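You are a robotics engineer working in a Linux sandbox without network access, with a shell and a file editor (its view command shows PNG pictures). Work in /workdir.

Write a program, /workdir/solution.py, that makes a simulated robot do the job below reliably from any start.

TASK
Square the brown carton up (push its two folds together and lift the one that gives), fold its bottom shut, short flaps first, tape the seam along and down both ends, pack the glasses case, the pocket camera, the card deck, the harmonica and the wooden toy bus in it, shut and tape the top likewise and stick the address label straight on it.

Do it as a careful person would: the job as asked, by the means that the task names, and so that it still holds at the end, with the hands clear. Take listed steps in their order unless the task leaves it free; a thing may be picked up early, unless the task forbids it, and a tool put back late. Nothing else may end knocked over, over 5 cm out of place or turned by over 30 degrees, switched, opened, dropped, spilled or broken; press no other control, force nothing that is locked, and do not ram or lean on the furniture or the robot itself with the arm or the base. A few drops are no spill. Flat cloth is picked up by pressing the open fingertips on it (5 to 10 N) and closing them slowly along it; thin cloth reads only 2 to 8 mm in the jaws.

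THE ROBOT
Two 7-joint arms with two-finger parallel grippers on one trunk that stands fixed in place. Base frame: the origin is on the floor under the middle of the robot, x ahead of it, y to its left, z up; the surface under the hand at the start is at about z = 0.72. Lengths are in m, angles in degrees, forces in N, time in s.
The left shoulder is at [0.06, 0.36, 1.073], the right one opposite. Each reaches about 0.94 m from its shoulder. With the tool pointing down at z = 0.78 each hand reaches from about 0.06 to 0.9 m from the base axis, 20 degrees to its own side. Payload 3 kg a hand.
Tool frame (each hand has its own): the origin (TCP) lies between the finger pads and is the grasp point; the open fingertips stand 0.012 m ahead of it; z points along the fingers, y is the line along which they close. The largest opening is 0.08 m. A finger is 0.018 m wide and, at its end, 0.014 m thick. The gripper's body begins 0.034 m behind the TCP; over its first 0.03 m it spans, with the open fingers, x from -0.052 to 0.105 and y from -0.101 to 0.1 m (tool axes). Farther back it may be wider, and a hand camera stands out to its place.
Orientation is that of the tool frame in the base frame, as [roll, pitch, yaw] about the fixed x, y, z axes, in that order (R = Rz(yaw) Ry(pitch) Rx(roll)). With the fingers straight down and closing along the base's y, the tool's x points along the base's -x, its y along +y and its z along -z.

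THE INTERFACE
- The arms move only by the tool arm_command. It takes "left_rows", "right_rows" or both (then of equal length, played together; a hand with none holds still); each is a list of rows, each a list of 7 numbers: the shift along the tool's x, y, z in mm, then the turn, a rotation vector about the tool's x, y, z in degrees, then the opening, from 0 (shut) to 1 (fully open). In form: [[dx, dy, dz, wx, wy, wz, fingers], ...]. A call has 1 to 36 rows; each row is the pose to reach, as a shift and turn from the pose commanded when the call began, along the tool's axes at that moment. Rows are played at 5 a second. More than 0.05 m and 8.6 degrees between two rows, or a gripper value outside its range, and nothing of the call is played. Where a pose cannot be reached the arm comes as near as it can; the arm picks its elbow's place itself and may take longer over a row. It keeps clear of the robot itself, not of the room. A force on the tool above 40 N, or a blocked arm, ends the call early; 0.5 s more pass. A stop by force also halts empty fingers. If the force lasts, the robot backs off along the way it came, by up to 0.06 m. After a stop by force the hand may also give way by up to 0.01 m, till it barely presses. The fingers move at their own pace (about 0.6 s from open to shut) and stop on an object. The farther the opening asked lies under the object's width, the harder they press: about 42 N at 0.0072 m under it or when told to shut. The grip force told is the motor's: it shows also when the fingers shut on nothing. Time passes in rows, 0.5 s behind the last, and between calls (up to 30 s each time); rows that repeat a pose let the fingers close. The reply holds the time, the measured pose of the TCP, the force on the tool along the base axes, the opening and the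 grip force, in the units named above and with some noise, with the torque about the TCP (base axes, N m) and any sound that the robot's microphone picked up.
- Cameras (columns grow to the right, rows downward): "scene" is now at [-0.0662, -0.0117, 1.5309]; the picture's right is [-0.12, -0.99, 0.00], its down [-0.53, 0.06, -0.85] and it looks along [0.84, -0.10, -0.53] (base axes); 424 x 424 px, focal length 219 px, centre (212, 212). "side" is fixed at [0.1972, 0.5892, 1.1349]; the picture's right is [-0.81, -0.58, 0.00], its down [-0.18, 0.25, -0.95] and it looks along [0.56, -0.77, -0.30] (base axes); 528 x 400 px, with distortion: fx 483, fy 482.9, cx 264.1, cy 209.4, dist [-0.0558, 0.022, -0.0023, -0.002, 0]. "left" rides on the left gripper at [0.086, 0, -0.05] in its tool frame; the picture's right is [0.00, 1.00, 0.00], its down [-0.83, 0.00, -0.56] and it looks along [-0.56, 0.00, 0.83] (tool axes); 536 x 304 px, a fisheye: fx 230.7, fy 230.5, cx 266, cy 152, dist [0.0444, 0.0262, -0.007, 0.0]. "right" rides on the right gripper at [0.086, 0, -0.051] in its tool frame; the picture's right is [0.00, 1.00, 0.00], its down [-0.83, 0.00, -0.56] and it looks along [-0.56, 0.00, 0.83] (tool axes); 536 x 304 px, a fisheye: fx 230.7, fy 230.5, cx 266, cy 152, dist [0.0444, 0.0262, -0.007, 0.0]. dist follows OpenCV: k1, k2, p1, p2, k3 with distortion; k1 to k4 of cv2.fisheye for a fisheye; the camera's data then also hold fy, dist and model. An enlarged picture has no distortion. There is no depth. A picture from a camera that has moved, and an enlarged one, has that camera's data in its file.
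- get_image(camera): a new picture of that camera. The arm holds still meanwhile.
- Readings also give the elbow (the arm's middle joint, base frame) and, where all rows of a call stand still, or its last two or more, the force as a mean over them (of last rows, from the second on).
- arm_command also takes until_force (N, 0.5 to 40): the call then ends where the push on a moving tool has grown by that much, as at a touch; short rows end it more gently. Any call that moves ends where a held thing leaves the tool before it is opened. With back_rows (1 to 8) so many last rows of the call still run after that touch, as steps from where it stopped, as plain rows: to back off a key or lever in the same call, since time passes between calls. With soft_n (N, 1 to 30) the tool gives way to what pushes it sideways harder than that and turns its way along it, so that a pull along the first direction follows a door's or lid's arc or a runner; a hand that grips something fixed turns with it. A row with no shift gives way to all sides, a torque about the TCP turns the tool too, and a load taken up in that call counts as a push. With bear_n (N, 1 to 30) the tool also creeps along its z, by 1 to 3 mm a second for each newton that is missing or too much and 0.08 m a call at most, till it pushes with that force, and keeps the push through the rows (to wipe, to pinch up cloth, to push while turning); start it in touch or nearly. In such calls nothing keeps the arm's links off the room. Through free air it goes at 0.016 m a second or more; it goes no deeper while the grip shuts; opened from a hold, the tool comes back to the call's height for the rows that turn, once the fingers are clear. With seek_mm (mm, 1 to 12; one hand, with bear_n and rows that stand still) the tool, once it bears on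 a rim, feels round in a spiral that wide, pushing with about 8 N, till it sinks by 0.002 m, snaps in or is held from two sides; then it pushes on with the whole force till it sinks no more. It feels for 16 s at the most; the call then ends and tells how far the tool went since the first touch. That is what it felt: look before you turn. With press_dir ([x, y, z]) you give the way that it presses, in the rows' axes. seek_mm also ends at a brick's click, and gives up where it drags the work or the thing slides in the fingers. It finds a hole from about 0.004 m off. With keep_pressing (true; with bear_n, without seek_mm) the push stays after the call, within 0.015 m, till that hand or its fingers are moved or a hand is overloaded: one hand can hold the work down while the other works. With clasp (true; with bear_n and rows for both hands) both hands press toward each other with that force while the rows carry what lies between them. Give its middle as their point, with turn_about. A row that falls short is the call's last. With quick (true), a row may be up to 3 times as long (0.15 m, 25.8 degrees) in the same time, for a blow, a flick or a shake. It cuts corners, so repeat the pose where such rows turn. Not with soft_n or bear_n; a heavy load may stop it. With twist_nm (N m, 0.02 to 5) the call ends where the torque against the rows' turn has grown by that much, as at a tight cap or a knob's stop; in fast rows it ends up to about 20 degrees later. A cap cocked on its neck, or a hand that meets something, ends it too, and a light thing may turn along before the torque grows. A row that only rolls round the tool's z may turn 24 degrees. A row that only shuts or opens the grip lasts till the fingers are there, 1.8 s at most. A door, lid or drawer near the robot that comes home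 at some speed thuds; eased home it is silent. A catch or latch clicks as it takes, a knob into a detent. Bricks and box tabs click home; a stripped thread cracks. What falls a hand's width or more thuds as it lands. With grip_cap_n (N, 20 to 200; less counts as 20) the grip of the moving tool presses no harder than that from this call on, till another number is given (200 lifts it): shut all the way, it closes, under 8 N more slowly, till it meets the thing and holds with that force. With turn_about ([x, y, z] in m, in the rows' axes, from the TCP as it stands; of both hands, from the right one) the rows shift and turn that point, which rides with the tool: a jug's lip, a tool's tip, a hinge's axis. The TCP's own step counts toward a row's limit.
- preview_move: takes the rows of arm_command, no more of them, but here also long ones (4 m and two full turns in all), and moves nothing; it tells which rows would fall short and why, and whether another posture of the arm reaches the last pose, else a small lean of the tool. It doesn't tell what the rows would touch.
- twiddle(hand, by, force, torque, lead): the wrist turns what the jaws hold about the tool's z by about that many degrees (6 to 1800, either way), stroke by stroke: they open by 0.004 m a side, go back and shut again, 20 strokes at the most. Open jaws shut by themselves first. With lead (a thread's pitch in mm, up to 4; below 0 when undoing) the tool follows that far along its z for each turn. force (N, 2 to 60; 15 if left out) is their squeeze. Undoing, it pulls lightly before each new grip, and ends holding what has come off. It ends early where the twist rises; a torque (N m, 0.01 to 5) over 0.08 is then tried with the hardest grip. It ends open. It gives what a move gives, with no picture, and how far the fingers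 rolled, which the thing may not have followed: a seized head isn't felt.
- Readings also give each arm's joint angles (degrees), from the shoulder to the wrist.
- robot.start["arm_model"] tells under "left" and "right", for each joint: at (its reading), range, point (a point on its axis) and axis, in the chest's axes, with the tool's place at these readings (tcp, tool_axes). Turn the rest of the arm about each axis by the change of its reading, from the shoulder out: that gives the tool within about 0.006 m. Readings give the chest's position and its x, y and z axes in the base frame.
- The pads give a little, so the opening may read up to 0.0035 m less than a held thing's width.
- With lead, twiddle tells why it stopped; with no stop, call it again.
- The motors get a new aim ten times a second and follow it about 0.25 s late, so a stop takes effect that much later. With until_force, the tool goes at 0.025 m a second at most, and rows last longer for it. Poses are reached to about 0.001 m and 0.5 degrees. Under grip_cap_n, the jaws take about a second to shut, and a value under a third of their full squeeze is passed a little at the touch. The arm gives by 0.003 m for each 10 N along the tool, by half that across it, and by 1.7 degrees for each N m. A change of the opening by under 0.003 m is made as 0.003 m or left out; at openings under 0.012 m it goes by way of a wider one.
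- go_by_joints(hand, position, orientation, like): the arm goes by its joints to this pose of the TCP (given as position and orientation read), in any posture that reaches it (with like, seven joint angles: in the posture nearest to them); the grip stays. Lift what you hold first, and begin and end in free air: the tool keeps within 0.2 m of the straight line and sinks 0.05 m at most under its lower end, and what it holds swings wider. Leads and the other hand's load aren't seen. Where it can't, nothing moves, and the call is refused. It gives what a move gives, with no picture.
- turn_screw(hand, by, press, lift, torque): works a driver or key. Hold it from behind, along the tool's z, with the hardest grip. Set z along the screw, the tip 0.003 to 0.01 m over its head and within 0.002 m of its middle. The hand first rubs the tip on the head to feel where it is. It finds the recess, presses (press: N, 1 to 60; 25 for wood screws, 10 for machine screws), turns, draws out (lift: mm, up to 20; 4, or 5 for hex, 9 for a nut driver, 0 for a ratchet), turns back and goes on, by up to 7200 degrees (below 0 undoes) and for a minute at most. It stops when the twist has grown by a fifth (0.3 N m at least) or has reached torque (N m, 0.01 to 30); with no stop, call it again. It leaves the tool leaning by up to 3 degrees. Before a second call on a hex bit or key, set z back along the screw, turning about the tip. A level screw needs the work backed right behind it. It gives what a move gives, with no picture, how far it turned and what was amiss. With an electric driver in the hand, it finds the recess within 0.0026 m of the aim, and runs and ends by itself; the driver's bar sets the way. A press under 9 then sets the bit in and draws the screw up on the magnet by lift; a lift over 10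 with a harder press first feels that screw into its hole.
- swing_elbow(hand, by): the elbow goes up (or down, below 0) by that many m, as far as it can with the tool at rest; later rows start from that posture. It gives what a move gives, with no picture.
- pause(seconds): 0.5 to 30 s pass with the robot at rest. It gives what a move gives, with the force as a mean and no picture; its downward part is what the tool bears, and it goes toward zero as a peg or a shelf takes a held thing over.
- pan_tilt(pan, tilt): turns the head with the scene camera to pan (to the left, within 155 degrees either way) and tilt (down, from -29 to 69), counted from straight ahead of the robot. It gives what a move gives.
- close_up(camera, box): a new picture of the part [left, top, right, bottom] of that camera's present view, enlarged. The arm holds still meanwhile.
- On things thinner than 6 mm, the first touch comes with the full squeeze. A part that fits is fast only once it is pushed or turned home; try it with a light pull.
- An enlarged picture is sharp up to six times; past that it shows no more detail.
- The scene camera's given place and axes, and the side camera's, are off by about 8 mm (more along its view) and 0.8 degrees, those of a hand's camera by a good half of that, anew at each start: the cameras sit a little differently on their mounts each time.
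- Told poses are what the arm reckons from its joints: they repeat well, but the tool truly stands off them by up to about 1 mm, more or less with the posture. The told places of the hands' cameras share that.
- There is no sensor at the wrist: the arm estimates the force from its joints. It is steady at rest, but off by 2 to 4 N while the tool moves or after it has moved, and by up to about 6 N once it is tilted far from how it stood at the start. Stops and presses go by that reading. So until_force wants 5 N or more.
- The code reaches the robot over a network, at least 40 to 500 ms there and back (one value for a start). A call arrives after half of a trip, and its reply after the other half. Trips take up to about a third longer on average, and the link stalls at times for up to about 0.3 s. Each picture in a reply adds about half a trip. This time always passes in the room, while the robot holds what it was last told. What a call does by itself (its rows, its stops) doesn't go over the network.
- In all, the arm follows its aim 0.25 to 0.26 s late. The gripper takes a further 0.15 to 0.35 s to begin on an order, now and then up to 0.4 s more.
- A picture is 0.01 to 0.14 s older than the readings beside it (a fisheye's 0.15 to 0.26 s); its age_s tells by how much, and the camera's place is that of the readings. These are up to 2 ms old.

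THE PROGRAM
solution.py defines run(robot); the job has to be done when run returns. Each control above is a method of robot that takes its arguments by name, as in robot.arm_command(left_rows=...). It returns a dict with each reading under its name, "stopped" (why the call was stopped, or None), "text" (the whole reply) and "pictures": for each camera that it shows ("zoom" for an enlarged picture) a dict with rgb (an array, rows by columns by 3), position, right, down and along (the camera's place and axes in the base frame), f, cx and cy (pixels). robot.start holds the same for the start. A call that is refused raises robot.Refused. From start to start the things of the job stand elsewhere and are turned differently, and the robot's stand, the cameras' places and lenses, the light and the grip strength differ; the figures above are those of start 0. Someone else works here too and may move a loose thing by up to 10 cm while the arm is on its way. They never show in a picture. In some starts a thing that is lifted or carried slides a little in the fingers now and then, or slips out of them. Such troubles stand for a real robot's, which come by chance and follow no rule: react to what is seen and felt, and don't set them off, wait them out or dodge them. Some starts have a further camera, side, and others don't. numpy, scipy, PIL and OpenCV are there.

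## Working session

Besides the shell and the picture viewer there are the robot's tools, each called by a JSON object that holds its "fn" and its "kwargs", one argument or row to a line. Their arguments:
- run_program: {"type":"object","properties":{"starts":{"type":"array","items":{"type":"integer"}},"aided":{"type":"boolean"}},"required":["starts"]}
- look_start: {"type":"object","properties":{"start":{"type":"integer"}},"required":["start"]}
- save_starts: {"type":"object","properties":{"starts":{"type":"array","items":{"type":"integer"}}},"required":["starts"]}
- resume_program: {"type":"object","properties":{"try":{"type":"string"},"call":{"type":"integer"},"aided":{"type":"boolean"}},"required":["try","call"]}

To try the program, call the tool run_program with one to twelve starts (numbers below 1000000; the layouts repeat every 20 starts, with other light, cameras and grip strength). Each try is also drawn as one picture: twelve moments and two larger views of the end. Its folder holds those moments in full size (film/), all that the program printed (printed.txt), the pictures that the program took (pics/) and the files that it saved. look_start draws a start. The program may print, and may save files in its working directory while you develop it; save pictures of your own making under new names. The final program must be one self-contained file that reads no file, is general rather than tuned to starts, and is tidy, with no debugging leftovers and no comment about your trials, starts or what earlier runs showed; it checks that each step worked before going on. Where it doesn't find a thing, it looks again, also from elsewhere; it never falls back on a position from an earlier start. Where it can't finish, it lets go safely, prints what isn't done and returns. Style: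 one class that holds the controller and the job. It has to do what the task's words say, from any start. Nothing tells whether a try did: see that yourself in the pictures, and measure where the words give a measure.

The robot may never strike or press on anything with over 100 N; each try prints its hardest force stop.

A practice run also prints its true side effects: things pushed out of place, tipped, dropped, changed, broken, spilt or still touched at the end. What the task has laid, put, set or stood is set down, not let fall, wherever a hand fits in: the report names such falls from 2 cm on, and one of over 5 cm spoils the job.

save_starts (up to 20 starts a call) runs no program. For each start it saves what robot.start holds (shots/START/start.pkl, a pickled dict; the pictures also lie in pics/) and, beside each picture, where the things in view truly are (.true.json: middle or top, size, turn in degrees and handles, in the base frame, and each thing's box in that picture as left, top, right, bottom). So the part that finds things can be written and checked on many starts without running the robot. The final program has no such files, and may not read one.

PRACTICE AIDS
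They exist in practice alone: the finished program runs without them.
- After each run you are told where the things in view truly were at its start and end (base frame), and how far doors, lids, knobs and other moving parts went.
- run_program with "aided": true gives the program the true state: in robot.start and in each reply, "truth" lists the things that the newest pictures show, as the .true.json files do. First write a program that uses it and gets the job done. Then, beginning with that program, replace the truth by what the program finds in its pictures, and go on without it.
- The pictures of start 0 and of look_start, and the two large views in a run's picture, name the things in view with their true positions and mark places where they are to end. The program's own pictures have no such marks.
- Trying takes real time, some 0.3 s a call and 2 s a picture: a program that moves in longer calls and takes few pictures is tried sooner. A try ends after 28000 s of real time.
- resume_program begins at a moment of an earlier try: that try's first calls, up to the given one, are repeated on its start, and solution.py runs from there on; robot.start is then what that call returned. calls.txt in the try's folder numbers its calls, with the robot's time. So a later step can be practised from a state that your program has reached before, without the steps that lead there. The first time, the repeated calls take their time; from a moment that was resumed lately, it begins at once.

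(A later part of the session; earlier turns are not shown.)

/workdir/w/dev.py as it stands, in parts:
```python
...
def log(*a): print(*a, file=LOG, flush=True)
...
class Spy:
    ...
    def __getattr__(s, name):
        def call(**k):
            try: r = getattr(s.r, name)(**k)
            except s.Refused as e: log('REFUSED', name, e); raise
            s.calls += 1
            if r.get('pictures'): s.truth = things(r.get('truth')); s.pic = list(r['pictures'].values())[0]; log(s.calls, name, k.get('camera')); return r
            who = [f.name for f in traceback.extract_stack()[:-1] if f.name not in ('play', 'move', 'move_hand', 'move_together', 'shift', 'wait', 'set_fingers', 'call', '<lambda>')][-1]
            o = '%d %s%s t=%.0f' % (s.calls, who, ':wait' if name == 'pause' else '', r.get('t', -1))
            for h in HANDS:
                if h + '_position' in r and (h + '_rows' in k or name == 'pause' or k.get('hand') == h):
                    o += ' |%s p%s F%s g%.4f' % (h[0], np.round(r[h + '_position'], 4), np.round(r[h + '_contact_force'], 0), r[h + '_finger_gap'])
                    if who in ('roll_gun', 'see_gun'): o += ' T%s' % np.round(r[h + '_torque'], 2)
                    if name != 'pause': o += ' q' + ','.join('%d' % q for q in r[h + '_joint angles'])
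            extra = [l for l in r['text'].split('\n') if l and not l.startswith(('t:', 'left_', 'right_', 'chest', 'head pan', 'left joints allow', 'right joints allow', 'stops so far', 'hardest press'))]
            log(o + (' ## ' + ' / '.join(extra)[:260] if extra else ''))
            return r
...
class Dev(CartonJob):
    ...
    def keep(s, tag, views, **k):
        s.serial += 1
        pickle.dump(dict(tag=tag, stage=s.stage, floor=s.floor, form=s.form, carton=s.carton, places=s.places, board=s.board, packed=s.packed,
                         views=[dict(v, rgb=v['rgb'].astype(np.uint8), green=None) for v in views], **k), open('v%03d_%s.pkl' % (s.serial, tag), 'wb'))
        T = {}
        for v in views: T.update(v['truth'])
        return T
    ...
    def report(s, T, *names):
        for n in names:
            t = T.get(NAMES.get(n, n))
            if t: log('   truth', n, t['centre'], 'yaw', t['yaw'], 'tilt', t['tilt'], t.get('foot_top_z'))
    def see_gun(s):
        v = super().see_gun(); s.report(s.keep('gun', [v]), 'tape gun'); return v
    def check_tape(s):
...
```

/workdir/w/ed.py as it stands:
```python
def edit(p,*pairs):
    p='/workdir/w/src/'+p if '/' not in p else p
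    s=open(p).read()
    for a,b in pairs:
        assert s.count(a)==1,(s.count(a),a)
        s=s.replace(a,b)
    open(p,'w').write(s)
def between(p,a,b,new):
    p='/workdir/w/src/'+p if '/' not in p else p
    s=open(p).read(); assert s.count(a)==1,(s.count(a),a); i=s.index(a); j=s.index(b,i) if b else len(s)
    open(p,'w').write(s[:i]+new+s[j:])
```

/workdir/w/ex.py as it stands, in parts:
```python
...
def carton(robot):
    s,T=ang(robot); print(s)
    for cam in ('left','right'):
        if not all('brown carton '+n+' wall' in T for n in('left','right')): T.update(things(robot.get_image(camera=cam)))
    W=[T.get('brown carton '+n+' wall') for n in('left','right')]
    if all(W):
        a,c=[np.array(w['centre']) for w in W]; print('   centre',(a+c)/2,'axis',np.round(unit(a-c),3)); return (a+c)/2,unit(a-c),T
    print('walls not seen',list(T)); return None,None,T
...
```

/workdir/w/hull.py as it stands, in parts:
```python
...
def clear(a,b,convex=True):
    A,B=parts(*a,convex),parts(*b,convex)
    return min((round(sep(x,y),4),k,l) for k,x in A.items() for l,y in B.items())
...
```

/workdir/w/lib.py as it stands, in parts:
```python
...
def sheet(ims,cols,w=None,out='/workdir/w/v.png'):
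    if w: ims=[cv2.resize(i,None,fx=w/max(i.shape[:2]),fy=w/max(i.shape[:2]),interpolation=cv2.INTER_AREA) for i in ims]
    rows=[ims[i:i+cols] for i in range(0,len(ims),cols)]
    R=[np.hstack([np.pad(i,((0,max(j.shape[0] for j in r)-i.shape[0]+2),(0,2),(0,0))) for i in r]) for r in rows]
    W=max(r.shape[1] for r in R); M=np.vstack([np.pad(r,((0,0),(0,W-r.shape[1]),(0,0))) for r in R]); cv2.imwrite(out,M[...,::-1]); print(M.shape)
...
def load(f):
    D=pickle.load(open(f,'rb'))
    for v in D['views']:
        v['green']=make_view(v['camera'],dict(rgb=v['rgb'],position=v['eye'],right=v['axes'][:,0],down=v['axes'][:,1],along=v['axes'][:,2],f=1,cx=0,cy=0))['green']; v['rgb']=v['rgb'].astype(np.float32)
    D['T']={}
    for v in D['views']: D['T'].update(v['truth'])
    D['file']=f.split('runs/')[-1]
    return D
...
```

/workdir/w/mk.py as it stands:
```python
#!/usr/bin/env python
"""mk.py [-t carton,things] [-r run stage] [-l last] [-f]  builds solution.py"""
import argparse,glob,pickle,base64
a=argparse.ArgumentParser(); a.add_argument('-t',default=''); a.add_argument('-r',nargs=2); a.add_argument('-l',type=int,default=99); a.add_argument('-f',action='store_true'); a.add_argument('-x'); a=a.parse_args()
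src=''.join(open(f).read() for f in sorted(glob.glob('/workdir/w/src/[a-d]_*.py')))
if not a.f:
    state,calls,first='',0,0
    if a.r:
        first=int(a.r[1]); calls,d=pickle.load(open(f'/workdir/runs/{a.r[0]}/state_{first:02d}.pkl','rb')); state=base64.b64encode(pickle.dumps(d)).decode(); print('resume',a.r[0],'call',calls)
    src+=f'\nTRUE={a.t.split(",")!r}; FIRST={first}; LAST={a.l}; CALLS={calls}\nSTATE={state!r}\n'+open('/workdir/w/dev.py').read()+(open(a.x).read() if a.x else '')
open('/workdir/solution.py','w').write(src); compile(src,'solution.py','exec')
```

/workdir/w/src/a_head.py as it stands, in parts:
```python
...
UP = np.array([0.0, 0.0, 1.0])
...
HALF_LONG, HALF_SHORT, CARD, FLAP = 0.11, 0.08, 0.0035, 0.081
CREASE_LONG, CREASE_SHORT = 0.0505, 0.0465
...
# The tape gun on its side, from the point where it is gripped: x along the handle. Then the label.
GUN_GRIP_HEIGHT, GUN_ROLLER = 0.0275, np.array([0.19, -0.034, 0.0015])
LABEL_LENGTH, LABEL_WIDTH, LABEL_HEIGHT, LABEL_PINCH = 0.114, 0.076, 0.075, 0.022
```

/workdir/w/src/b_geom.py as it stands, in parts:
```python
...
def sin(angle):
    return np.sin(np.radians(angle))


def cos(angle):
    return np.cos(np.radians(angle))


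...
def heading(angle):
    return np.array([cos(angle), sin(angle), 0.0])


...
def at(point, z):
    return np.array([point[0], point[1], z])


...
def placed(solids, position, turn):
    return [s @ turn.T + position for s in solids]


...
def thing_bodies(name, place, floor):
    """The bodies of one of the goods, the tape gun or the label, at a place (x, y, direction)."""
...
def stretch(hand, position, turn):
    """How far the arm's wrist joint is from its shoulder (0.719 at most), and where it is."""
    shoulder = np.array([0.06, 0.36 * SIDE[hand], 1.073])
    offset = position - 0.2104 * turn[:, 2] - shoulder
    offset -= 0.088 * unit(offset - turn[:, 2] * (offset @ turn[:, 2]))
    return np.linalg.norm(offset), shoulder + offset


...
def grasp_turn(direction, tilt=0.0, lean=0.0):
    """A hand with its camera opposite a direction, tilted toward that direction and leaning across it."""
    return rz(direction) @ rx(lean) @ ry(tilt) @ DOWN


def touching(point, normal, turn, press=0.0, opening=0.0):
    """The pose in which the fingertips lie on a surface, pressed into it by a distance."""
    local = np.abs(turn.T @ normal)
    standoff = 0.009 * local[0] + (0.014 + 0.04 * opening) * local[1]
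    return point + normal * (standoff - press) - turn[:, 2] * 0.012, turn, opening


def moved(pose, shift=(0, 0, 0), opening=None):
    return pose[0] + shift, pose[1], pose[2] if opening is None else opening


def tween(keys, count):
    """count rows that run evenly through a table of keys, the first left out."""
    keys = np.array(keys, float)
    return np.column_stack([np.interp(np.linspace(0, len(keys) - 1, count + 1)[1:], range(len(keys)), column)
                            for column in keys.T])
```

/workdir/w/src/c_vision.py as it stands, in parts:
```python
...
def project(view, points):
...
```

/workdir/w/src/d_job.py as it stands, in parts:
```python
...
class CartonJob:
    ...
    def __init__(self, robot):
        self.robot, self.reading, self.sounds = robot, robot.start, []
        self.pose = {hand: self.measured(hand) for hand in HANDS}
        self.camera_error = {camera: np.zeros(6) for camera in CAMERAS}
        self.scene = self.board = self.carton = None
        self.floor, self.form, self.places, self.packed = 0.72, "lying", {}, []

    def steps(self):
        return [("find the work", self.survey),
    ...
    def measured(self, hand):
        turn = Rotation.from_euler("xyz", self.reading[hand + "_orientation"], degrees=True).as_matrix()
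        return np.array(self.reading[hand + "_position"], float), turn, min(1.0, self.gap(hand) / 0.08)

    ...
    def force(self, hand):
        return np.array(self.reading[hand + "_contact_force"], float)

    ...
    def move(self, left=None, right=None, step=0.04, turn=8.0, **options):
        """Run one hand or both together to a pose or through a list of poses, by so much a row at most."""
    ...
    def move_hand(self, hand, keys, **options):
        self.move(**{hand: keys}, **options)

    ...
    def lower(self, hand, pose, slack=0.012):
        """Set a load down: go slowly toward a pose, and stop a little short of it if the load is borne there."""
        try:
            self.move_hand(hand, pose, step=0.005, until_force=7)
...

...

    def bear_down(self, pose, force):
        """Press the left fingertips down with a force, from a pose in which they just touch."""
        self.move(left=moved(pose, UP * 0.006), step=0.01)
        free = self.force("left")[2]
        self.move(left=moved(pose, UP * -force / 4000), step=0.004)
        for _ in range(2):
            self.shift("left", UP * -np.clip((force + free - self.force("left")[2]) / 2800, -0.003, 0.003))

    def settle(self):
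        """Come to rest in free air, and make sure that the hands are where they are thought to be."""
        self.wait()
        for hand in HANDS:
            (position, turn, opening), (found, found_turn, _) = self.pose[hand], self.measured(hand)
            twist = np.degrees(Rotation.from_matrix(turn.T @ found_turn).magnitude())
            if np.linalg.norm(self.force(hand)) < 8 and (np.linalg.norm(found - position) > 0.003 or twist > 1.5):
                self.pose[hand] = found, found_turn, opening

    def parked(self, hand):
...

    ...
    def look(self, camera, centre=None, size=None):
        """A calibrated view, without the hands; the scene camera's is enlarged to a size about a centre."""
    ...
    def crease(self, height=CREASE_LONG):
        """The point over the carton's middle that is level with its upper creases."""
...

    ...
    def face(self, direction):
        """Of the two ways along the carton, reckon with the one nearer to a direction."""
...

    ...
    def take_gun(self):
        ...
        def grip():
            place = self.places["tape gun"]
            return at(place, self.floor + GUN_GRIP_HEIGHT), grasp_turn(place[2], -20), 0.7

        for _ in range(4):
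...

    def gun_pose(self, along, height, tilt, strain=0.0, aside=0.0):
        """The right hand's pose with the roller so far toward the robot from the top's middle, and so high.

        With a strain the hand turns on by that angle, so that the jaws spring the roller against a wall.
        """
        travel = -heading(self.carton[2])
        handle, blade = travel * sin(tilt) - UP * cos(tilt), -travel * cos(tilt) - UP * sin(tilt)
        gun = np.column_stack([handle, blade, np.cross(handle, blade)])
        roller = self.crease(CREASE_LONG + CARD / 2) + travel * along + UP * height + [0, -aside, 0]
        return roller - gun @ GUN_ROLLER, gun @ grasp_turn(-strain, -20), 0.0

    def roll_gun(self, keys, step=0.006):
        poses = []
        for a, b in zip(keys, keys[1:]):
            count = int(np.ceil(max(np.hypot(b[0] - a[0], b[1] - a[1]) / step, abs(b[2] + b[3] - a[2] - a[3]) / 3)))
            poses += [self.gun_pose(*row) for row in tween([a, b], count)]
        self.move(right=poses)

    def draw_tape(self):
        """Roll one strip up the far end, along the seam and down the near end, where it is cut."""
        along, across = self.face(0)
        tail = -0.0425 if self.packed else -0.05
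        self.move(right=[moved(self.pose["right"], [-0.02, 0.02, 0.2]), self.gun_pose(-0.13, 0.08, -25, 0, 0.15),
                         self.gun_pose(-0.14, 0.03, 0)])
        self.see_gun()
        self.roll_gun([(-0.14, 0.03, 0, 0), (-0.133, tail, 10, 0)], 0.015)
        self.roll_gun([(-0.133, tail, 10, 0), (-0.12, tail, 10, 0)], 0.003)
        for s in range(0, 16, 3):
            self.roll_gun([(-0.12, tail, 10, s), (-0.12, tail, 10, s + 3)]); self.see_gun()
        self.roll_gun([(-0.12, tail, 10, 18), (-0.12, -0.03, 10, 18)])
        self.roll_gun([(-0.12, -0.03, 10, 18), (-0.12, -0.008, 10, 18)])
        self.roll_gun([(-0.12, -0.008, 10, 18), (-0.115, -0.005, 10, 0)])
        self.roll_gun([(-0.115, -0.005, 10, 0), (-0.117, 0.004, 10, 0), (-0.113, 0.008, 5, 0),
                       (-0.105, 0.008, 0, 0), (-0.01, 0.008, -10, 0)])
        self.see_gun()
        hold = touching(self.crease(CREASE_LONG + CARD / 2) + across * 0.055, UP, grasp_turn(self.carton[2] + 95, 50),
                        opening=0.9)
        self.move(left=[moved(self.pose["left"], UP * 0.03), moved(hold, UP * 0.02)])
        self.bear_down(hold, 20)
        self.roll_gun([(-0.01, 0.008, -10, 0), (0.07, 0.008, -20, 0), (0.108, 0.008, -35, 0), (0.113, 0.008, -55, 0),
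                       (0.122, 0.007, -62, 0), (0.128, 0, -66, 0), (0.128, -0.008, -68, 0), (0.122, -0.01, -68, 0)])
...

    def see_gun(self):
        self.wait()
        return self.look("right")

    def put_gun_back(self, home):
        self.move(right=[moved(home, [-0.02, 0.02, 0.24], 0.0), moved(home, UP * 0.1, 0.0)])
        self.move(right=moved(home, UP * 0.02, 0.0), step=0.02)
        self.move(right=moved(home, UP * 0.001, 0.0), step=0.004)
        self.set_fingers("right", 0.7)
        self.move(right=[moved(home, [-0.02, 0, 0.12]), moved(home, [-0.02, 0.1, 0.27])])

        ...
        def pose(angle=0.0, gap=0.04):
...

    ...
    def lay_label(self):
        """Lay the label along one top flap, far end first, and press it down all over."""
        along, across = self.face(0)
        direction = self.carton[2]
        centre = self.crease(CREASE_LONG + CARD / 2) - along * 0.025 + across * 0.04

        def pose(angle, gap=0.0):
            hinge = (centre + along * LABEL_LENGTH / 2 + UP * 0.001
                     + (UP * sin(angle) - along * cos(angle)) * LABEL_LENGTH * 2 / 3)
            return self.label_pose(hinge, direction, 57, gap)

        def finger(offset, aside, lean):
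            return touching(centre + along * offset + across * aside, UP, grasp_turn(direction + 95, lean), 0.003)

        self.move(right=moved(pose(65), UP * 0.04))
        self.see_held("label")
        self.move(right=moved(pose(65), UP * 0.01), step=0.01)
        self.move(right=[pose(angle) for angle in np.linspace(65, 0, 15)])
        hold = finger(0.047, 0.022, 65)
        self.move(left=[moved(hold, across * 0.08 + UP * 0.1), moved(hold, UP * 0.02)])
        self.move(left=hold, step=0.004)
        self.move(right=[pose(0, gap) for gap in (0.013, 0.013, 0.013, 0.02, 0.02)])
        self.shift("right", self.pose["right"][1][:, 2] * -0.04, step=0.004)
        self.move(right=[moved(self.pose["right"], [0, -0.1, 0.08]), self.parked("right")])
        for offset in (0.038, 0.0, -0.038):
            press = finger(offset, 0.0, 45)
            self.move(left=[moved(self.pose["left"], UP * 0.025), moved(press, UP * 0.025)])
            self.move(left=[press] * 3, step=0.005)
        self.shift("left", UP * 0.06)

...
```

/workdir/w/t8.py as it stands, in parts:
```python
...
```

```bash
cd /workdir; cat runs/074_start8/log.txt | sed '/see_gun:wait/s/|l p\[[^]]*\] \(F\[[^]]*\]\)[^|]*/|l \1 /' | grep -v "get_image\|close_up\|take_gun\|approach\|put_gun\|true tape\|swing\|settle\|see_held\|truth tape" | cut -c1-200; python w/t8.py runs/074*/v*tape.pkl
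```

```text
===== 4 turn it for taping calls 71
81 see_carton t=206 |l p[0.683  0.0047 1.0922] F[-2.  2.  4.] g0.0800 q-2,41,50,68,-30,83,-45 |r p[ 0.6826 -0.3352  1.0919] F[ 1.  1. -1.] g0.0800 q4,12,-1,99,0,68,-88
82 raise_elbow t=208 |l p[0.6828 0.0048 1.0927] F[-1. -0.  3.] g0.0800 q25,32,6,70,-3,78,-58
   true carton inverted [  0.7075  -0.1665 154.9213  87.7288   0.2     87.9      0.      87.9   ]
===== 5 fold the long bottom flaps calls 86
87 press_long_flaps t=217 |l p[ 0.7166 -0.0262  1.0947] F[ 2. -1.  2.] g0.0000 q29,24,-3,92,51,39,102 |r p[ 0.6239 -0.2704  1.0942] F[ 3. -1.  4.] g0.0000 q-4,5,0,114,50,73,-115
88 press_long_flaps t=219 |l p[ 0.7168 -0.0261  0.9843] F[-1.  0.  3.] g0.0000 q28,32,0,94,62,32,89 |r p[ 0.6239 -0.2702  0.9843] F[1. 0. 5.] g0.0000 q-4,13,1,118,54,65,-125
89 press_long_flaps t=224 |l p[ 0.6702 -0.1272  0.9275] F[-1.  2.  8.] g0.0000 q34,39,4,91,66,21,89 |r p[ 0.6609 -0.1925  0.9268] F[ 2.  0. 10.] g0.0000 q1,24,4,111,59,56,-125
90 press_long_flaps t=226 |l p[ 0.637  -0.1271  0.9274] F[ 1. -2.  9.] g0.0506 q34,36,7,97,70,17,85
91 press_long_flaps t=227 |r p[ 0.6596 -0.2238  0.9738] F[ 1. -1.  3.] g0.0000 q0,19,2,112,56,62,-122
92 press_long_flaps t=228 |l p[ 0.6369 -0.127   0.927 ] F[-2. -1. 18.] g0.0506 q34,36,8,97,71,17,84
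   true carton inverted [  0.7015  -0.175  -21.7539  92.1001  90.3     90.      90.3     90.    ]
===== 6 tape the bottom calls 100
111 draw_tape t=264 |r p[ 0.8641 -0.2391  1.1328] F[ 3.  1. -1.] g0.0221 q3,39,-9,68,81,68,77
112 see_gun:wait t=265 |l F[-2. -1. 20.] |r p[ 0.8631 -0.2402  1.133 ] F[ 3.  1. -1.] g0.0221 T[-0.25  0.4   0.3 ]
114 roll_gun t=268 |r p[ 0.8876 -0.247   1.0433] F[ 1. -0.  1.] g0.0221 T[-0.53  0.05  0.22] q0,53,-7,57,81,72,84
115 roll_gun t=270 |r p[ 0.8759 -0.2426  1.0445] F[ 5. -2. -2.] g0.0221 T[-0.28 -0.37  0.24] q1,49,-7,63,81,70,80
116 roll_gun t=271 |r p[ 0.8762 -0.2434  1.0435] F[ 6. -0.  0.] g0.0230 T[-0.61 -0.44  0.19] q0,50,-7,62,81,72,84 ## heard: rip
117 see_gun:wait t=272 |l F[-2. -1. 20.] |r p[ 0.8762 -0.2435  1.0435] F[ 6. -0.  0.] g0.0230 T[-0.58 -0.44  0.19]
119 roll_gun t=273 |r p[ 0.8765 -0.2436  1.0437] F[ 7. -1.  1.] g0.0237 T[-0.62 -0.51  0.25] q0,51,-6,61,81,73,87
120 see_gun:wait t=274 |l F[-2. -1. 20.] |r p[ 0.8767 -0.2432  1.0436] F[ 6. -1.  0.] g0.0237 T[-0.62 -0.51  0.26]
122 roll_gun t=275 |r p[ 0.877  -0.2437  1.0439] F[7. 0. 1.] g0.0250 T[-0.73 -0.61  0.04] q0,52,-6,59,80,74,90
123 see_gun:wait t=277 |l F[-2. -2. 20.] |r p[ 0.877  -0.2438  1.0439] F[7. 0. 0.] g0.0250 T[-0.7  -0.6   0.03]
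125 roll_gun t=278 |r p[ 0.8773 -0.2439  1.0442] F[ 7. -0. -0.] g0.0262 T[-0.76 -0.69  0.09] q0,53,-6,58,80,75,93
126 see_gun:wait t=279 |l F[-3. -1. 20.] |r p[ 0.8772 -0.2437  1.0443] F[ 7.  0. -0.] g0.0262 T[-0.74 -0.66  0.12]
128 roll_gun t=280 |r p[ 0.8772 -0.2437  1.0442] F[7. 0. 1.] g0.0272 T[-0.68 -0.67  0.11] q0,54,-6,56,80,77,97
129 see_gun:wait t=281 |l F[-2. -3. 19.] |r p[ 0.8772 -0.2438  1.0441] F[7. 0. 1.] g0.0272 T[-0.66 -0.66  0.11]
131 roll_gun t=283 |r p[ 0.8775 -0.2442  1.0441] F[ 8. -2.  1.] g0.0285 T[-0.62 -0.78  0.18] q-1,55,-6,54,80,78,100
132 see_gun:wait t=284 |l F[-3. -2. 20.] |r p[ 0.8773 -0.2437  1.0439] F[ 8. -2.  0.] g0.0285 T[-0.6  -0.79  0.19]
134 roll_gun t=286 |r p[ 0.877  -0.2437  1.0635] F[ 8. -1. -2.] g0.0288 T[-0.49 -0.69  0.14] q-1,54,-6,54,79,78,102 ## heard: rip
135 roll_gun t=287 |r p[ 0.8773 -0.2433  1.086 ] F[ 7. -2. -2.] g0.0288 T[-0.49 -0.72  0.12] q-1,53,-6,53,79,79,104 ## heard: rip
136 roll_gun t=289 |r p[ 0.8714 -0.2406  1.0883] F[ 4. -1.  0.] g0.0230 T[-0.44  0.    0.25] q2,46,-9,63,81,73,85
137 roll_gun t=294 |r p[ 0.7119 -0.1771  1.1171] F[ 4.  0. 10.] g0.0285 T[-0.63 -0.07  0.25] q10,10,-4,112,89,53,51 ## heard: rip, rip
138 see_gun:wait t=295 |l F[-2. -1. 20.] |r p[ 0.712  -0.1771  1.1171] F[ 4.  0. 10.] g0.0285 T[-0.6  -0.07  0.25]
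140 draw_tape t=298 |l p[ 0.7241 -0.115   0.9475] F[-0. -2.  3.] g0.0717 q23,58,6,55,48,66,78
141 bear_down t=299 |l p[ 0.7241 -0.115   0.9335] F[-1. -0.  2.] g0.0717 q23,59,6,55,49,65,77
142 bear_down t=301 |l p[ 0.7249 -0.1153  0.9273] F[-0. -0.  8.] g0.0717 q23,60,6,55,49,65,77
143 bear_down t=302 |l p[ 0.7257 -0.1154  0.9272] F[-0.  1. 13.] g0.0717 q23,60,6,54,49,65,77
144 bear_down t=302 |l p[ 0.7259 -0.1155  0.9272] F[-0.  1. 17.] g0.0717 q22,60,6,54,49,65,77
145 roll_gun t=310 |r p[ 0.4338 -0.0665  1.0077] F[1. 2. 8.] g0.0237 T[-0.54 -0.39 -0.05] q18,-13,15,161,160,54,-56 ## heard: rip, rip, rip, rip
146 roll_gun t=311 |r p[ 0.4367 -0.068   1.0062] F[1. 2. 7.] g0.0240 T[-0.56 -0.36 -0.09] q18,-13,15,161,159,54,-56
147 roll_gun t=312 |r p[ 0.4373 -0.0678  1.005 ] F[3. 1. 2.] g0.0234 T[-0.3   0.13 -0.03] q18,-12,15,161,160,55,-58
148 see_gun:wait t=314 |l F[ 0.  1. 18.] |r p[ 0.4371 -0.0678  1.005 ] F[3. 1. 2.] g0.0234 T[-0.28  0.14 -0.03]
150 roll_gun t=315 |r p[ 0.4375 -0.0679  1.0052] F[2. 1. 2.] g0.0224 T[-0.3   0.1  -0.14] q18,-12,15,161,161,56,-62
151 see_gun:wait t=316 |l F[ 0.  1. 18.] |r p[ 0.4373 -0.0679  1.0052] F[2. 1. 2.] g0.0224 T[-0.3   0.1  -0.13]
153 roll_gun t=317 |r p[ 0.4366 -0.0681  1.0043] F[3. 3. 0.] g0.0221 T[-0.13  0.71 -0.12] q17,-12,15,162,161,57,-64
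154 see_gun:wait t=318 |l F[ 0.  1. 18.] |r p[ 0.4371 -0.0681  1.0048] F[3. 2. 0.] g0.0221 T[-0.14  0.72 -0.12]
156 roll_gun t=320 |r p[ 0.4368 -0.0678  0.9857] F[3. 2. 8.] g0.0230 T[-0.63 -0.43  0.16] q17,-8,15,162,162,62,-69
157 roll_gun t=322 |r p[ 0.4369 -0.0677  0.966 ] F[3. 3. 8.] g0.0250 T[-0.56 -0.45  0.16] q16,-4,15,162,162,65,-71 ## heard: rip
158 roll_gun t=324 |r p[ 0.4255 -0.0634  0.9665] F[4. 0. 5.] g0.0291 T[-0.56 -0.79  0.14] q18,-6,16,162,162,60,-62
159 roll_gun t=327 |r p[ 0.5063 -0.0958  1.1775] F[ 2.  2. -0.] g0.0224 T[-0.34  0.44 -0.09] q26,-24,1,143,110,29,22
160 see_gun:wait t=328 |l F[-2. -1. 18.] |r p[ 0.5061 -0.0956  1.1775] F[ 2.  2. -0.] g0.0224 T[-0.36  0.47 -0.08]
162 draw_tape t=331 |r p[ 0.5531 -0.2632  1.1785] F[ 2.  1. -1.] g0.0224 q16,-24,-16,143,86,48,27 ## heard: snap
163 draw_tape t=336 |l p[0.5395 0.2801 1.0998] F[-2.  0.  4.] g0.0797 q14,-11,-4,127,-1,64,-19
169 check_tape t=354 |r p[ 0.7855 -0.3165  1.0111] F[ 1. -0. -0.] g0.0800 q6,35,-4,75,3,68,-136
170 check_tape:wait t=356 |l p[0.5398 0.2802 1.0997] F[ 0. -0.  4.] g0.0797 |r p[ 0.7855 -0.3161  1.011 ] F[ 1. -1. -0.] g0.0800
   sounds ['heard:', 'rip', 'heard:', 'rip', 'heard:', 'rip', 'heard:', 'rip', 'rip', 'heard:', 'rip', 'rip', 'rip', 'rip', 'heard:', 'rip', 'heard:', 'snap'] []
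074_start8/v023_tape.pkl 1 [61.1978 43.8755 21.0625] [ 0.16  0.   -0.01 -0.03 -0.04 -0.05 -0.01 -0.02 -0.01 -0.01 -0.02]
074_start8/v023_tape.pkl -1 [32.9707 25.3008 13.0234] [ 0.06 -0.01 -0.02 -0.03 -0.01 -0.01 -0.   -0.01 -0.01 -0.01 -0.01]
(194, 1160, 3)
```

```bash
cd /workdir; cat > w/t9.py <<'E'
exec(open('/workdir/w/lib.py').read())
ims=[]
for f in sys.argv[1:]:
    D=load(f); w=D['views'][0]; p,R,_=w['hands']['right']; t=D['T'].get('red tape gun'); G=R@grasp_turn(0,-20).T
    print(D['file'],w['call'],None if not t else (np.round((np.array(t['centre'])-p)@G*1e3),t['yaw'],t['tilt']))
    r=(255*(w['rgb']/255)**.7).astype(np.uint8)
    for q in project(w,np.vstack([s.reshape(-1,3) for s in placed(sum(thing_bodies('tape gun',[0,0,0],-GUN_GRIP_HEIGHT),[]),p,G)])): cv2.circle(r,(int(q[0]),int(q[1])),1,(0,255,255),-1)
    ims.append(r[:,100:440])
sheet([ims[i] for i in (0,2,6,7,8,10,11)] if len(ims)>11 else ims,4)
E
python w/t9.py runs/074*/v*gun.pkl
```

```text
074_start8/v011_gun.pkl 113 (array([48., 17., -0.]), -104.0, 89)
074_start8/v012_gun.pkl 118 (array([48., 20., -0.]), 165.0, 89)
074_start8/v013_gun.pkl 121 (array([47., 21.,  0.]), 166.0, 89)
074_start8/v014_gun.pkl 124 (array([47., 25., -0.]), 165.0, 89)
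074_start8/v015_gun.pkl 127 (array([46., 27., -0.]), 166.0, 89)
074_start8/v016_gun.pkl 130 (array([44., 29., -0.]), 168.0, 89)
074_start8/v017_gun.pkl 133 (array([43., 32., -0.]), 169.0, 89)
074_start8/v018_gun.pkl 139 (array([50., 34.,  1.]), -26.0, 86)
074_start8/v019_gun.pkl 149 (array([56., 22., -0.]), -21.0, 89)
074_start8/v020_gun.pkl 152 (array([58., 19.,  0.]), -21.0, 90)
074_start8/v021_gun.pkl 155 (array([59., 18.,  0.]), -21.0, 90)
074_start8/v022_gun.pkl 161 (array([66., 15.,  4.]), -24.0, 89)
(612, 1368, 3)
```

View /workdir/w/v.png

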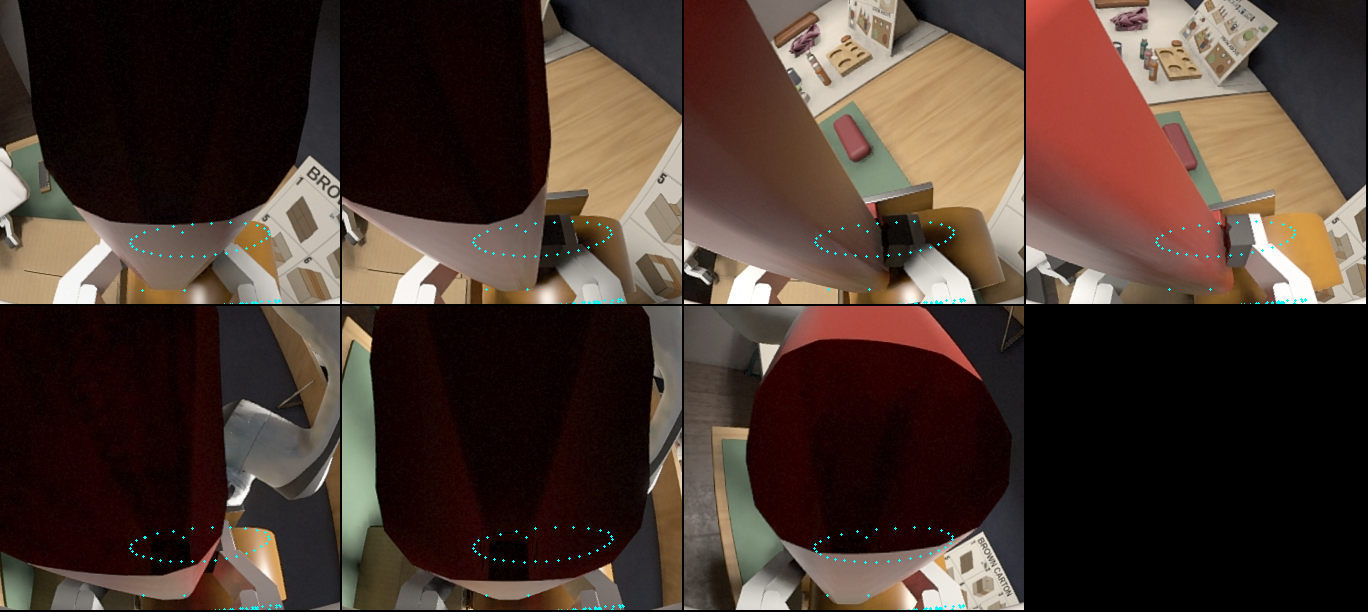

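```bash
cd /workdir
python - <<'E'
import sys; sys.path.insert(0,'/workdir/w')
from ed import *
between('d_job.py','    def bear_down(','    def settle(','''    def bear_down(self, hand, pose, force):
        """Press down with a force, from a pose that about touches; returns how far under it the hand ends."""
        self.move_hand(hand, moved(pose, UP * 0.008), step=0.01)
        free, depth = self.force(hand)[2], 0.001
        for _ in range(5):
            self.move_hand(hand, moved(pose, UP * -depth), step=0.003)
            missing = force + free - self.force(hand)[2]
            if abs(missing) < 1.5:
                break
            depth += np.clip(missing / 2800, -0.003, 0.003)
        return (pose[0] - self.pose[hand][0])[2]

''')
between('d_job.py','    def gun_pose(','    def see_gun(','''    def gun_pose(self, along, height, tilt, strain=0.0, aside=0.0):
        """The right hand's pose with the roller so far toward the robot from the top's middle, and so high.

        With a strain the hand turns on by that angle, so that the jaws spring the roller against a wall.
        """
        travel = -heading(self.carton[2])
        handle, blade = travel * sin(tilt) - UP * cos(tilt), -travel * cos(tilt) - UP * sin(tilt)
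        gun = np.column_stack([handle, blade, np.cross(handle, blade)])
        roller = self.crease(CREASE_LONG + CARD / 2) + travel * along + UP * height + [0, -aside, 0]
        return roller - gun @ GUN_ROLLER - handle * self.gun_slide, gun @ grasp_turn(-strain, -20), 0.0

    def roll_gun(self, *keys, step=0.006):
        """Move the roller on through keys of gun_pose."""
        poses = []
        for key in np.array(keys):
            change = key - self.roller
            count = int(np.ceil(max(np.hypot(*change[:2]) / step, abs(change[2:].sum()) / 3, 1)))
            poses += [self.gun_pose(*row) for row in tween([self.roller, key], count)]
            self.roller = key
        self.move(right=poses)

    def draw_tape(self):
        """Roll one strip up the far end, along the seam and down the near end, where it is cut."""
        along, across = self.face(0)
        self.gun_slide, self.roller = 0.0, np.array([-0.145, 0.03, 0, 0])
        tail, tilt, strain = -0.0425 if self.packed else -0.05, 20, 0
        while tilt > 8 and stretch("right", *self.gun_pose(-0.135, tail, tilt, 3)[:2])[0] > 0.708:
            tilt -= 1
        self.move(right=[moved(self.pose["right"], [-0.02, 0.02, 0.2]), self.gun_pose(-0.13, 0.08, -25, 0, 0.15),
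                         self.gun_pose(*self.roller)])
        self.see_gun()
        self.roll_gun((-0.135, tail, tilt, 0), step=0.015)
        self.sounds.clear()
        self.roll_gun((-0.119, tail, tilt, 0), step=0.003)
        while "rip" not in self.sounds and strain < 8:
            strain += 2
            self.roll_gun((-0.119, tail, tilt, strain))
        self.roll_gun((-0.119, tail, tilt, strain + 4), (-0.119, -0.006, tilt, strain + 4))
        self.roll_gun((-0.124, -0.006, tilt, 0), (-0.125, 0.012, tilt - 5, 0), (-0.108, 0.021, -10, 0))
        self.gun_slide = 0.0035 - self.bear_down("right", self.gun_pose(-0.108, 0.0115, -10), 9)
        self.roller[1] = 0.008
        self.roll_gun((-0.01, 0.008, -10, 0))
        self.see_gun()
        hold = touching(self.crease(CREASE_LONG + CARD / 2) + across * 0.055, UP, grasp_turn(self.carton[2] + 95, 50),
                        opening=0.9)
        self.move(left=[moved(self.pose["left"], UP * 0.03), moved(hold, UP * 0.02)])
        self.bear_down("left", hold, 18)
        self.roll_gun((0.07, 0.008, -15, 0), (0.106, 0.008, -25, 0))
        self.roll_gun((0.112, 0.014, -45, 0), (0.126, 0.012, -62, 0), (0.131, 0, -68, 0), (0.13, -0.007, -70, 0))
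        self.roll_gun((0.121, -0.007, -70, 0), (0.121, -0.007, -70, -5), step=0.003)
        self.roll_gun((0.121, tail, -70, -5))
        self.roll_gun((0.124, tail, -70, 0), (0.135, tail, -68, 0))
        self.roll_gun((0.135, 0.03, -55, 0), (0.13, 0.09, -35, 0), step=0.02)
        self.see_gun()
        self.move(right=self.gun_pose(0.08, 0.09, -35, 0, 0.15))
        self.move(left=[moved(hold, [0, 0.03, 0.05]), self.parked("left")])

''')
edit('d_job.py',('''        return self.look("right")

    def put_gun_back''','''        return self.look("scene", self.pose["right"][0] - UP * 0.1, 0.4)

    def put_gun_back'''),
('''        self.move(right=moved(home, UP * 0.02, 0.0), step=0.02)
        self.move(right=moved(home, UP * 0.001, 0.0), step=0.004)
''','''        self.move(right=moved(home, UP * 0.025, 0.0), step=0.02)
        self.lower("right", moved(home, UP * 0.001, 0.0), 0.02)
'''),
('''            return at(place, self.floor + GUN_GRIP_HEIGHT), grasp_turn(place[2], -20), 0.7
''','''            return at(place, self.floor + GUN_GRIP_HEIGHT) + heading(place[2]) * GUN_GRIP, grasp_turn(place[2], -20), 0.7
'''),
('''self.floor, self.form, self.places, self.packed = 0.72, "lying", {}, []
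''','''self.floor, self.form, self.places, self.packed = 0.72, "lying", {}, []
        self.gun_slide, self.roller = 0.0, np.zeros(4)
'''),
('''            self.move(left=[press] * 3, step=0.005)
''','''            self.bear_down("left", press, 9)
'''),
('''        self.move(left=hold, step=0.004)
''','''        self.bear_down("left", hold, 7)
'''),
("grasp_turn(direction + 95, lean), 0.003)","grasp_turn(direction + 95, lean))"),
)
edit('a_head.py',("GUN_GRIP_HEIGHT, GUN_ROLLER = 0.0275, np.array([0.19, -0.034, 0.0015])","GUN_GRIP, GUN_GRIP_HEIGHT, GUN_ROLLER = 0.005, 0.0275, np.array([0.185, -0.034, 0.0015])"))
edit('/workdir/w/dev.py',("""v = super().see_gun(); s.report(s.keep('gun', [v]), 'tape gun'); return v""","""v = super().see_gun(); t = s.keep('gun', [v]).get('red tape gun'); p, R, _ = s.measured('right')
        if t: log('   gun in hand', np.round((np.array(t['centre']) - p) @ R @ grasp_turn(0, -20).T * 1e3), 'slide %.4f' % s.gun_slide)
        return v"""),
("if who in ('roll_gun', 'see_gun')","if who in ('roll_gun', 'bear_down')"))
E
cat > w/lg.sh <<'E'
#!/bin/bash
# lg.sh RUNDIR pattern : compact log lines
grep -E "$2" /workdir/runs/$1/log.txt | grep -v ":wait" | sed -E 's/ t=[0-9]+//; s/\[ +/[/g; s/ +/ /g; s/\. / /g; s/\.\]/]/g; s/0\.([0-9]{3})[0-9]* /.\1 /g; s/; the commanded pose.*//' | cut -c1-${3:-170}
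E
chmod +x w/lg.sh; python w/mk.py -t carton,things -r 074_start8 6 -l 6
```

```text
resume 074_start8 call 100
```

{"fn": "resume_program", "kwargs": {
  "try": "074_start8",
  "call": 100,
  "aided": true
}}

```text
start 8: the program ran to its end; ended at 340 s after 50 calls; force stops 0; side effects: none; picture: runs/075_start8/film.png
truly, at the start (base frame, m): brown carton middle [0.705, -0.11, 0.731], turned -90.0 degrees; glasses case middle [0.87, 0.12, 0.746], turned -90.0 degrees; brown carton inside top [0.66, -0.11, 0.812], turned -90.0 degrees; pocket camera middle [0.77, 0.195, 0.743], turned -90.0 degrees; card deck middle [0.77, 0.074, 0.738], turned -90.0 degrees; harmonica middle [0.66, 0.12, 0.739], turned -90.0 degrees; wooden toy bus middle [0.695, -0.465, 0.746], turned -90.0 degrees; address label middle [0.825, -0.475, 0.804], turned -90.0 degrees; brown carton back bottom flap middle [0.614, -0.27, 0.74], turned to 0.0 degrees (shut 90.0, open 0.0); small soap dish middle [0.785, 0.43, 0.732], turned -90.0 degrees; brown carton right bottom flap middle [0.617, -0.3, 0.734], turned to -0.0 degrees (shut 90.0, open 0.0); brown carton back wall middle [0.705, -0.27, 0.74], turned to 178.0 degrees (shut 90.0, open 0.0); shampoo bottle middle [0.89, 0.435, 0.764], turned -90.0 degrees; round guest soap middle [0.775, 0.51, 0.73], turned -90.0 degrees; brown carton front bottom flap middle [0.614, -0.11, 0.731], turned to 0.0 degrees (shut 90.0, open 0.0); brown carton left bottom flap middle [0.618, -0.08, 0.737], turned to 0.0 degrees (shut 90.0, open 0.0)
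truly, at the end (base frame, m): brown carton middle [0.675, -0.251, 0.86], turned -22.0 degrees; glasses case middle [0.87, 0.12, 0.746], turned -90.0 degrees; brown carton inside top [0.706, -0.175, 0.905], turned -22.0 degrees; pocket camera middle [0.77, 0.195, 0.743], turned -90.0 degrees; card deck middle [0.77, 0.074, 0.738], turned -90.0 degrees; harmonica middle [0.66, 0.12, 0.739], turned -90.0 degrees; wooden toy bus middle [0.695, -0.465, 0.746], turned -90.0 degrees; address label middle [0.825, -0.475, 0.804], turned -90.0 degrees; brown carton right bottom flap middle [0.768, -0.201, 0.907], turned to 90.0 degrees (shut 90.0, open 0.0); brown carton front bottom flap middle [0.691, -0.213, 0.911], turned to 90.2 degrees (shut 90.0, open 0.0); brown carton right wall middle [0.807, -0.215, 0.86], turned to 92.3 degrees (shut 90.0, open 0.0); brown carton back bottom flap middle [0.715, -0.134, 0.911], turned to 90.3 degrees (shut 90.0, open 0.0); brown carton left bottom flap middle [0.637, -0.146, 0.907], turned to 90.0 degrees (shut 90.0, open 0.0); brown carton right top flap middle [0.807, -0.215, 0.773], turned to 0.0 degrees (shut 90.0, open 0.0); brown carton back wall middle [0.73, -0.096, 0.86], turned to 87.7 degrees (shut 90.0, open 0.0); brown carton front top flap middle [0.676, -0.25, 0.769], turned to 1.4 degrees (shut 90.0, open 0.0)
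truly, parts that move: brown carton back bottom flap turns from 90 (shut) to 0 (open) degrees: 0 at the start, 0 to 90.3 on the way, 90.3 at the end; brown carton right bottom flap turns from 90 (shut) to 0 (open) degrees: -0 at the start, -0 to 90 on the way, 90 at the end; brown carton back wall turns from 90 (shut) to 0 (open) degrees: 178 at the start, 87.7 to 178 on the way, 87.7 at the end; brown carton front bottom flap turns from 90 (shut) to 0 (open) degrees: 0 at the start, -2.7 to 90.3 on the way, 90.2 at the end; brown carton left bottom flap turns from 90 (shut) to 0 (open) degrees: 0 at the start, 0 to 90 on the way, 90 at the end; brown carton right wall turns from 90 (shut) to 0 (open) degrees: 89.3 at the start, 87.6 to 92.3 on the way, 92.3 at the end; brown carton left wall turns from 90 (shut) to 0 (open) degrees: 89.3 at the start, 87.6 to 92.3 on the way, 92.3 at the end; brown carton right top flap turns from 90 (shut) to 0 (open) degrees: 0 at the start, 0 to 0 on the way, 0 at the end
The carton is packed, taped and labelled.
```

```bash
cd /workdir; w/lg.sh 075_start8 "roll_gun|bear_down|in hand|##|lower|Error|take_gun"; python w/t8.py runs/074*/v*tape.pkl runs/075*/v*tape.pkl
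```

```text
101 take_gun |r p[.730 -.621 1.0201] F[-0 -0 0] g.080 q-3,36,-20,76,0,70,-85
107 take_gun |r p[.685 -.622 0.7689] F[0 -0 0] g.056 q-12,45,-8,104,46,16,-61
108 take_gun |r p[.684 -.622 0.7574] F[0 0 4] g.056 q-13,46,-7,103,46,15,-61
109 take_gun |r p[.685 -.622 0.7572] F[0 -1 4] g.022 q-13,46,-7,103,46,15,-61
110 take_gun |r p[.685 -.622 .796 ] F[2 0 -4] g.022 q-11,41,-10,106,44,18,-58
 gun in hand [41 18 1] slide 0.0000
114 roll_gun |r p[.901 -.252 1.0325] F[3 1 0] g.022 T[-0.3 0.12 0.32] q-1,61,-6,44,80,75,93
115 roll_gun |r p[.888 -.248 1.0326] F[7 -1 0] g.022 T[-0.34 -0.44 0.42] q0,55,-6,54,80,73,88
116 roll_gun |r p[.888 -.248 1.0328] F[6 -1 -1] g.022 T[-0.31 -0.5 0.28] q0,56,-6,53,80,74,90 ## heard: rip
117 roll_gun |r p[.889 -.248 1.0769] F[6 -1 -2] g.024 T[-0.28 -0.36 0.08] q-1,55,-6,49,78,77,99 ## heard: rip
118 roll_gun |r p[.803 -.214 1.1214] F[3 1 -1] g.022 T[-0.25 0.37 0.26] q7,25,-7,91,85,60,58
119 bear_down |r p[.803 -.213 1.1202] F[2 1 -1] g.022 T[-0.28 0.32 0.28] q7,25,-7,91,85,60,58
120 bear_down |r p[.803 -.213 1.1129] F[3 2 4] g.022 T[-0.45 0.38 0.34] q7,26,-7,91,86,60,58
121 bear_down |r p[.803 -.213 1.1129] F[3 1 8] g.022 T[-0.48 0.4 0.32] q7,26,-7,91,86,60,57 ## heard: rip
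122 roll_gun |r p[.712 -.179 1.1134] F[5 -1 8] g.022 T[-0.11 0.06 0.3 ] q10,11,-4,112,90,54,50 ## heard: rip, rip, rip
 gun in hand [44 17 2] slide 0.0009
126 bear_down |l p[.724 -.114 0.9359] F[-2 -2 1] g.072 T[0.05 -0.13 0.11] q23,58,6,56,49,65,77
127 bear_down |l p[.724 -.114 0.9275] F[-2 -0 4] g.072 T[0.06 -0.19 0.11] q23,59,6,55,49,65,77
128 bear_down |l p[.724 -.114 0.9272] F[-0 -1 9] g.072 T[0.11 -0.05 -0.08] q22,59,6,55,49,65,77
129 bear_down |l p[.725 -.114 0.9272] F[-0 -1 13] g.072 T[0.09 0.01 -0.09] q22,59,6,55,49,65,77
130 bear_down |l p[.724 -.115 0.9271] F[-1 -1 15] g.072 T[0.01 0.06 -0.05] q22,59,6,55,49,65,77
131 bear_down |l p[.725 -.115 0.9274] F[-1 -0 16] g.072 T[-0.13 0.13 0.01] q22,60,6,54,49,65,77
132 roll_gun |r p[.559 -.117 1.1064] F[3 -0 9] g.022 T[-0.32 -0.02 0.3 ] q16,-11,2,140,109,40,23 ## heard: rip, rip, rip
133 roll_gun |r p[.429 -.064 1.0015] F[3 2 2] g.022 T[-0.27 0.71 0.16] q18,-13,16,162,161,54,-57
134 roll_gun |r p[.436 -.067 1.0004] F[-2 4 -0] g.024 T[-0.06 0.95 -0.11] q17,-11,16,161,160,57,-62 ## heard: rip
135 roll_gun |r p[.436 -.067 .958 ] F[-0 3 2] g.024 T[-0.18 1.01 0.29] q16,-3,16,161,161,64,-67 ## heard: rip
136 roll_gun |r p[.428 -.064 0.9634] F[4 2 -1] g.024 T[-0.02 0.53 0 ] q17,-5,16,162,161,60,-60
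137 roll_gun |r p[.508 -.096 1.1741] F[1 2 -1] g.023 T[-0.22 0.56 -0.11] q25,-24,2,143,111,30,21 ## heard: snap
 gun in hand [46 14 3] slide 0.0009
144 lower |r p[.684 -.621 0.7566] F[1 0 -3] g.023 q-11,47,-8,103,49,15,-63 ## stopped in row 5 (right hand): the force on the tool changed by as much as was asked
074_start8/v023_tape.pkl 1 [61.1978 43.8755 21.0625] [ 0.16  0.   -0.01 -0.03 -0.04 -0.05 -0.01 -0.02 -0.01 -0.01 -0.02]
074_start8/v023_tape.pkl -1 [32.9707 25.3008 13.0234] [ 0.06 -0.01 -0.02 -0.03 -0.01 -0.01 -0.   -0.01 -0.01 -0.01 -0.01]
075_start8/v014_tape.pkl 1 [61.9375 44.0972 21.0938] [ 0.17 -0.01 -0.03 -0.03 -0.05 -0.05 -0.   -0.01 -0.   -0.01 -0.  ]
075_start8/v014_tape.pkl -1 [28.5625 20.7422  9.5625] [ 0.42  0.41  0.4   0.41  0.37  0.38  0.01 -0.01 -0.02  0.01 -0.  ]
(388, 1160, 3)
```

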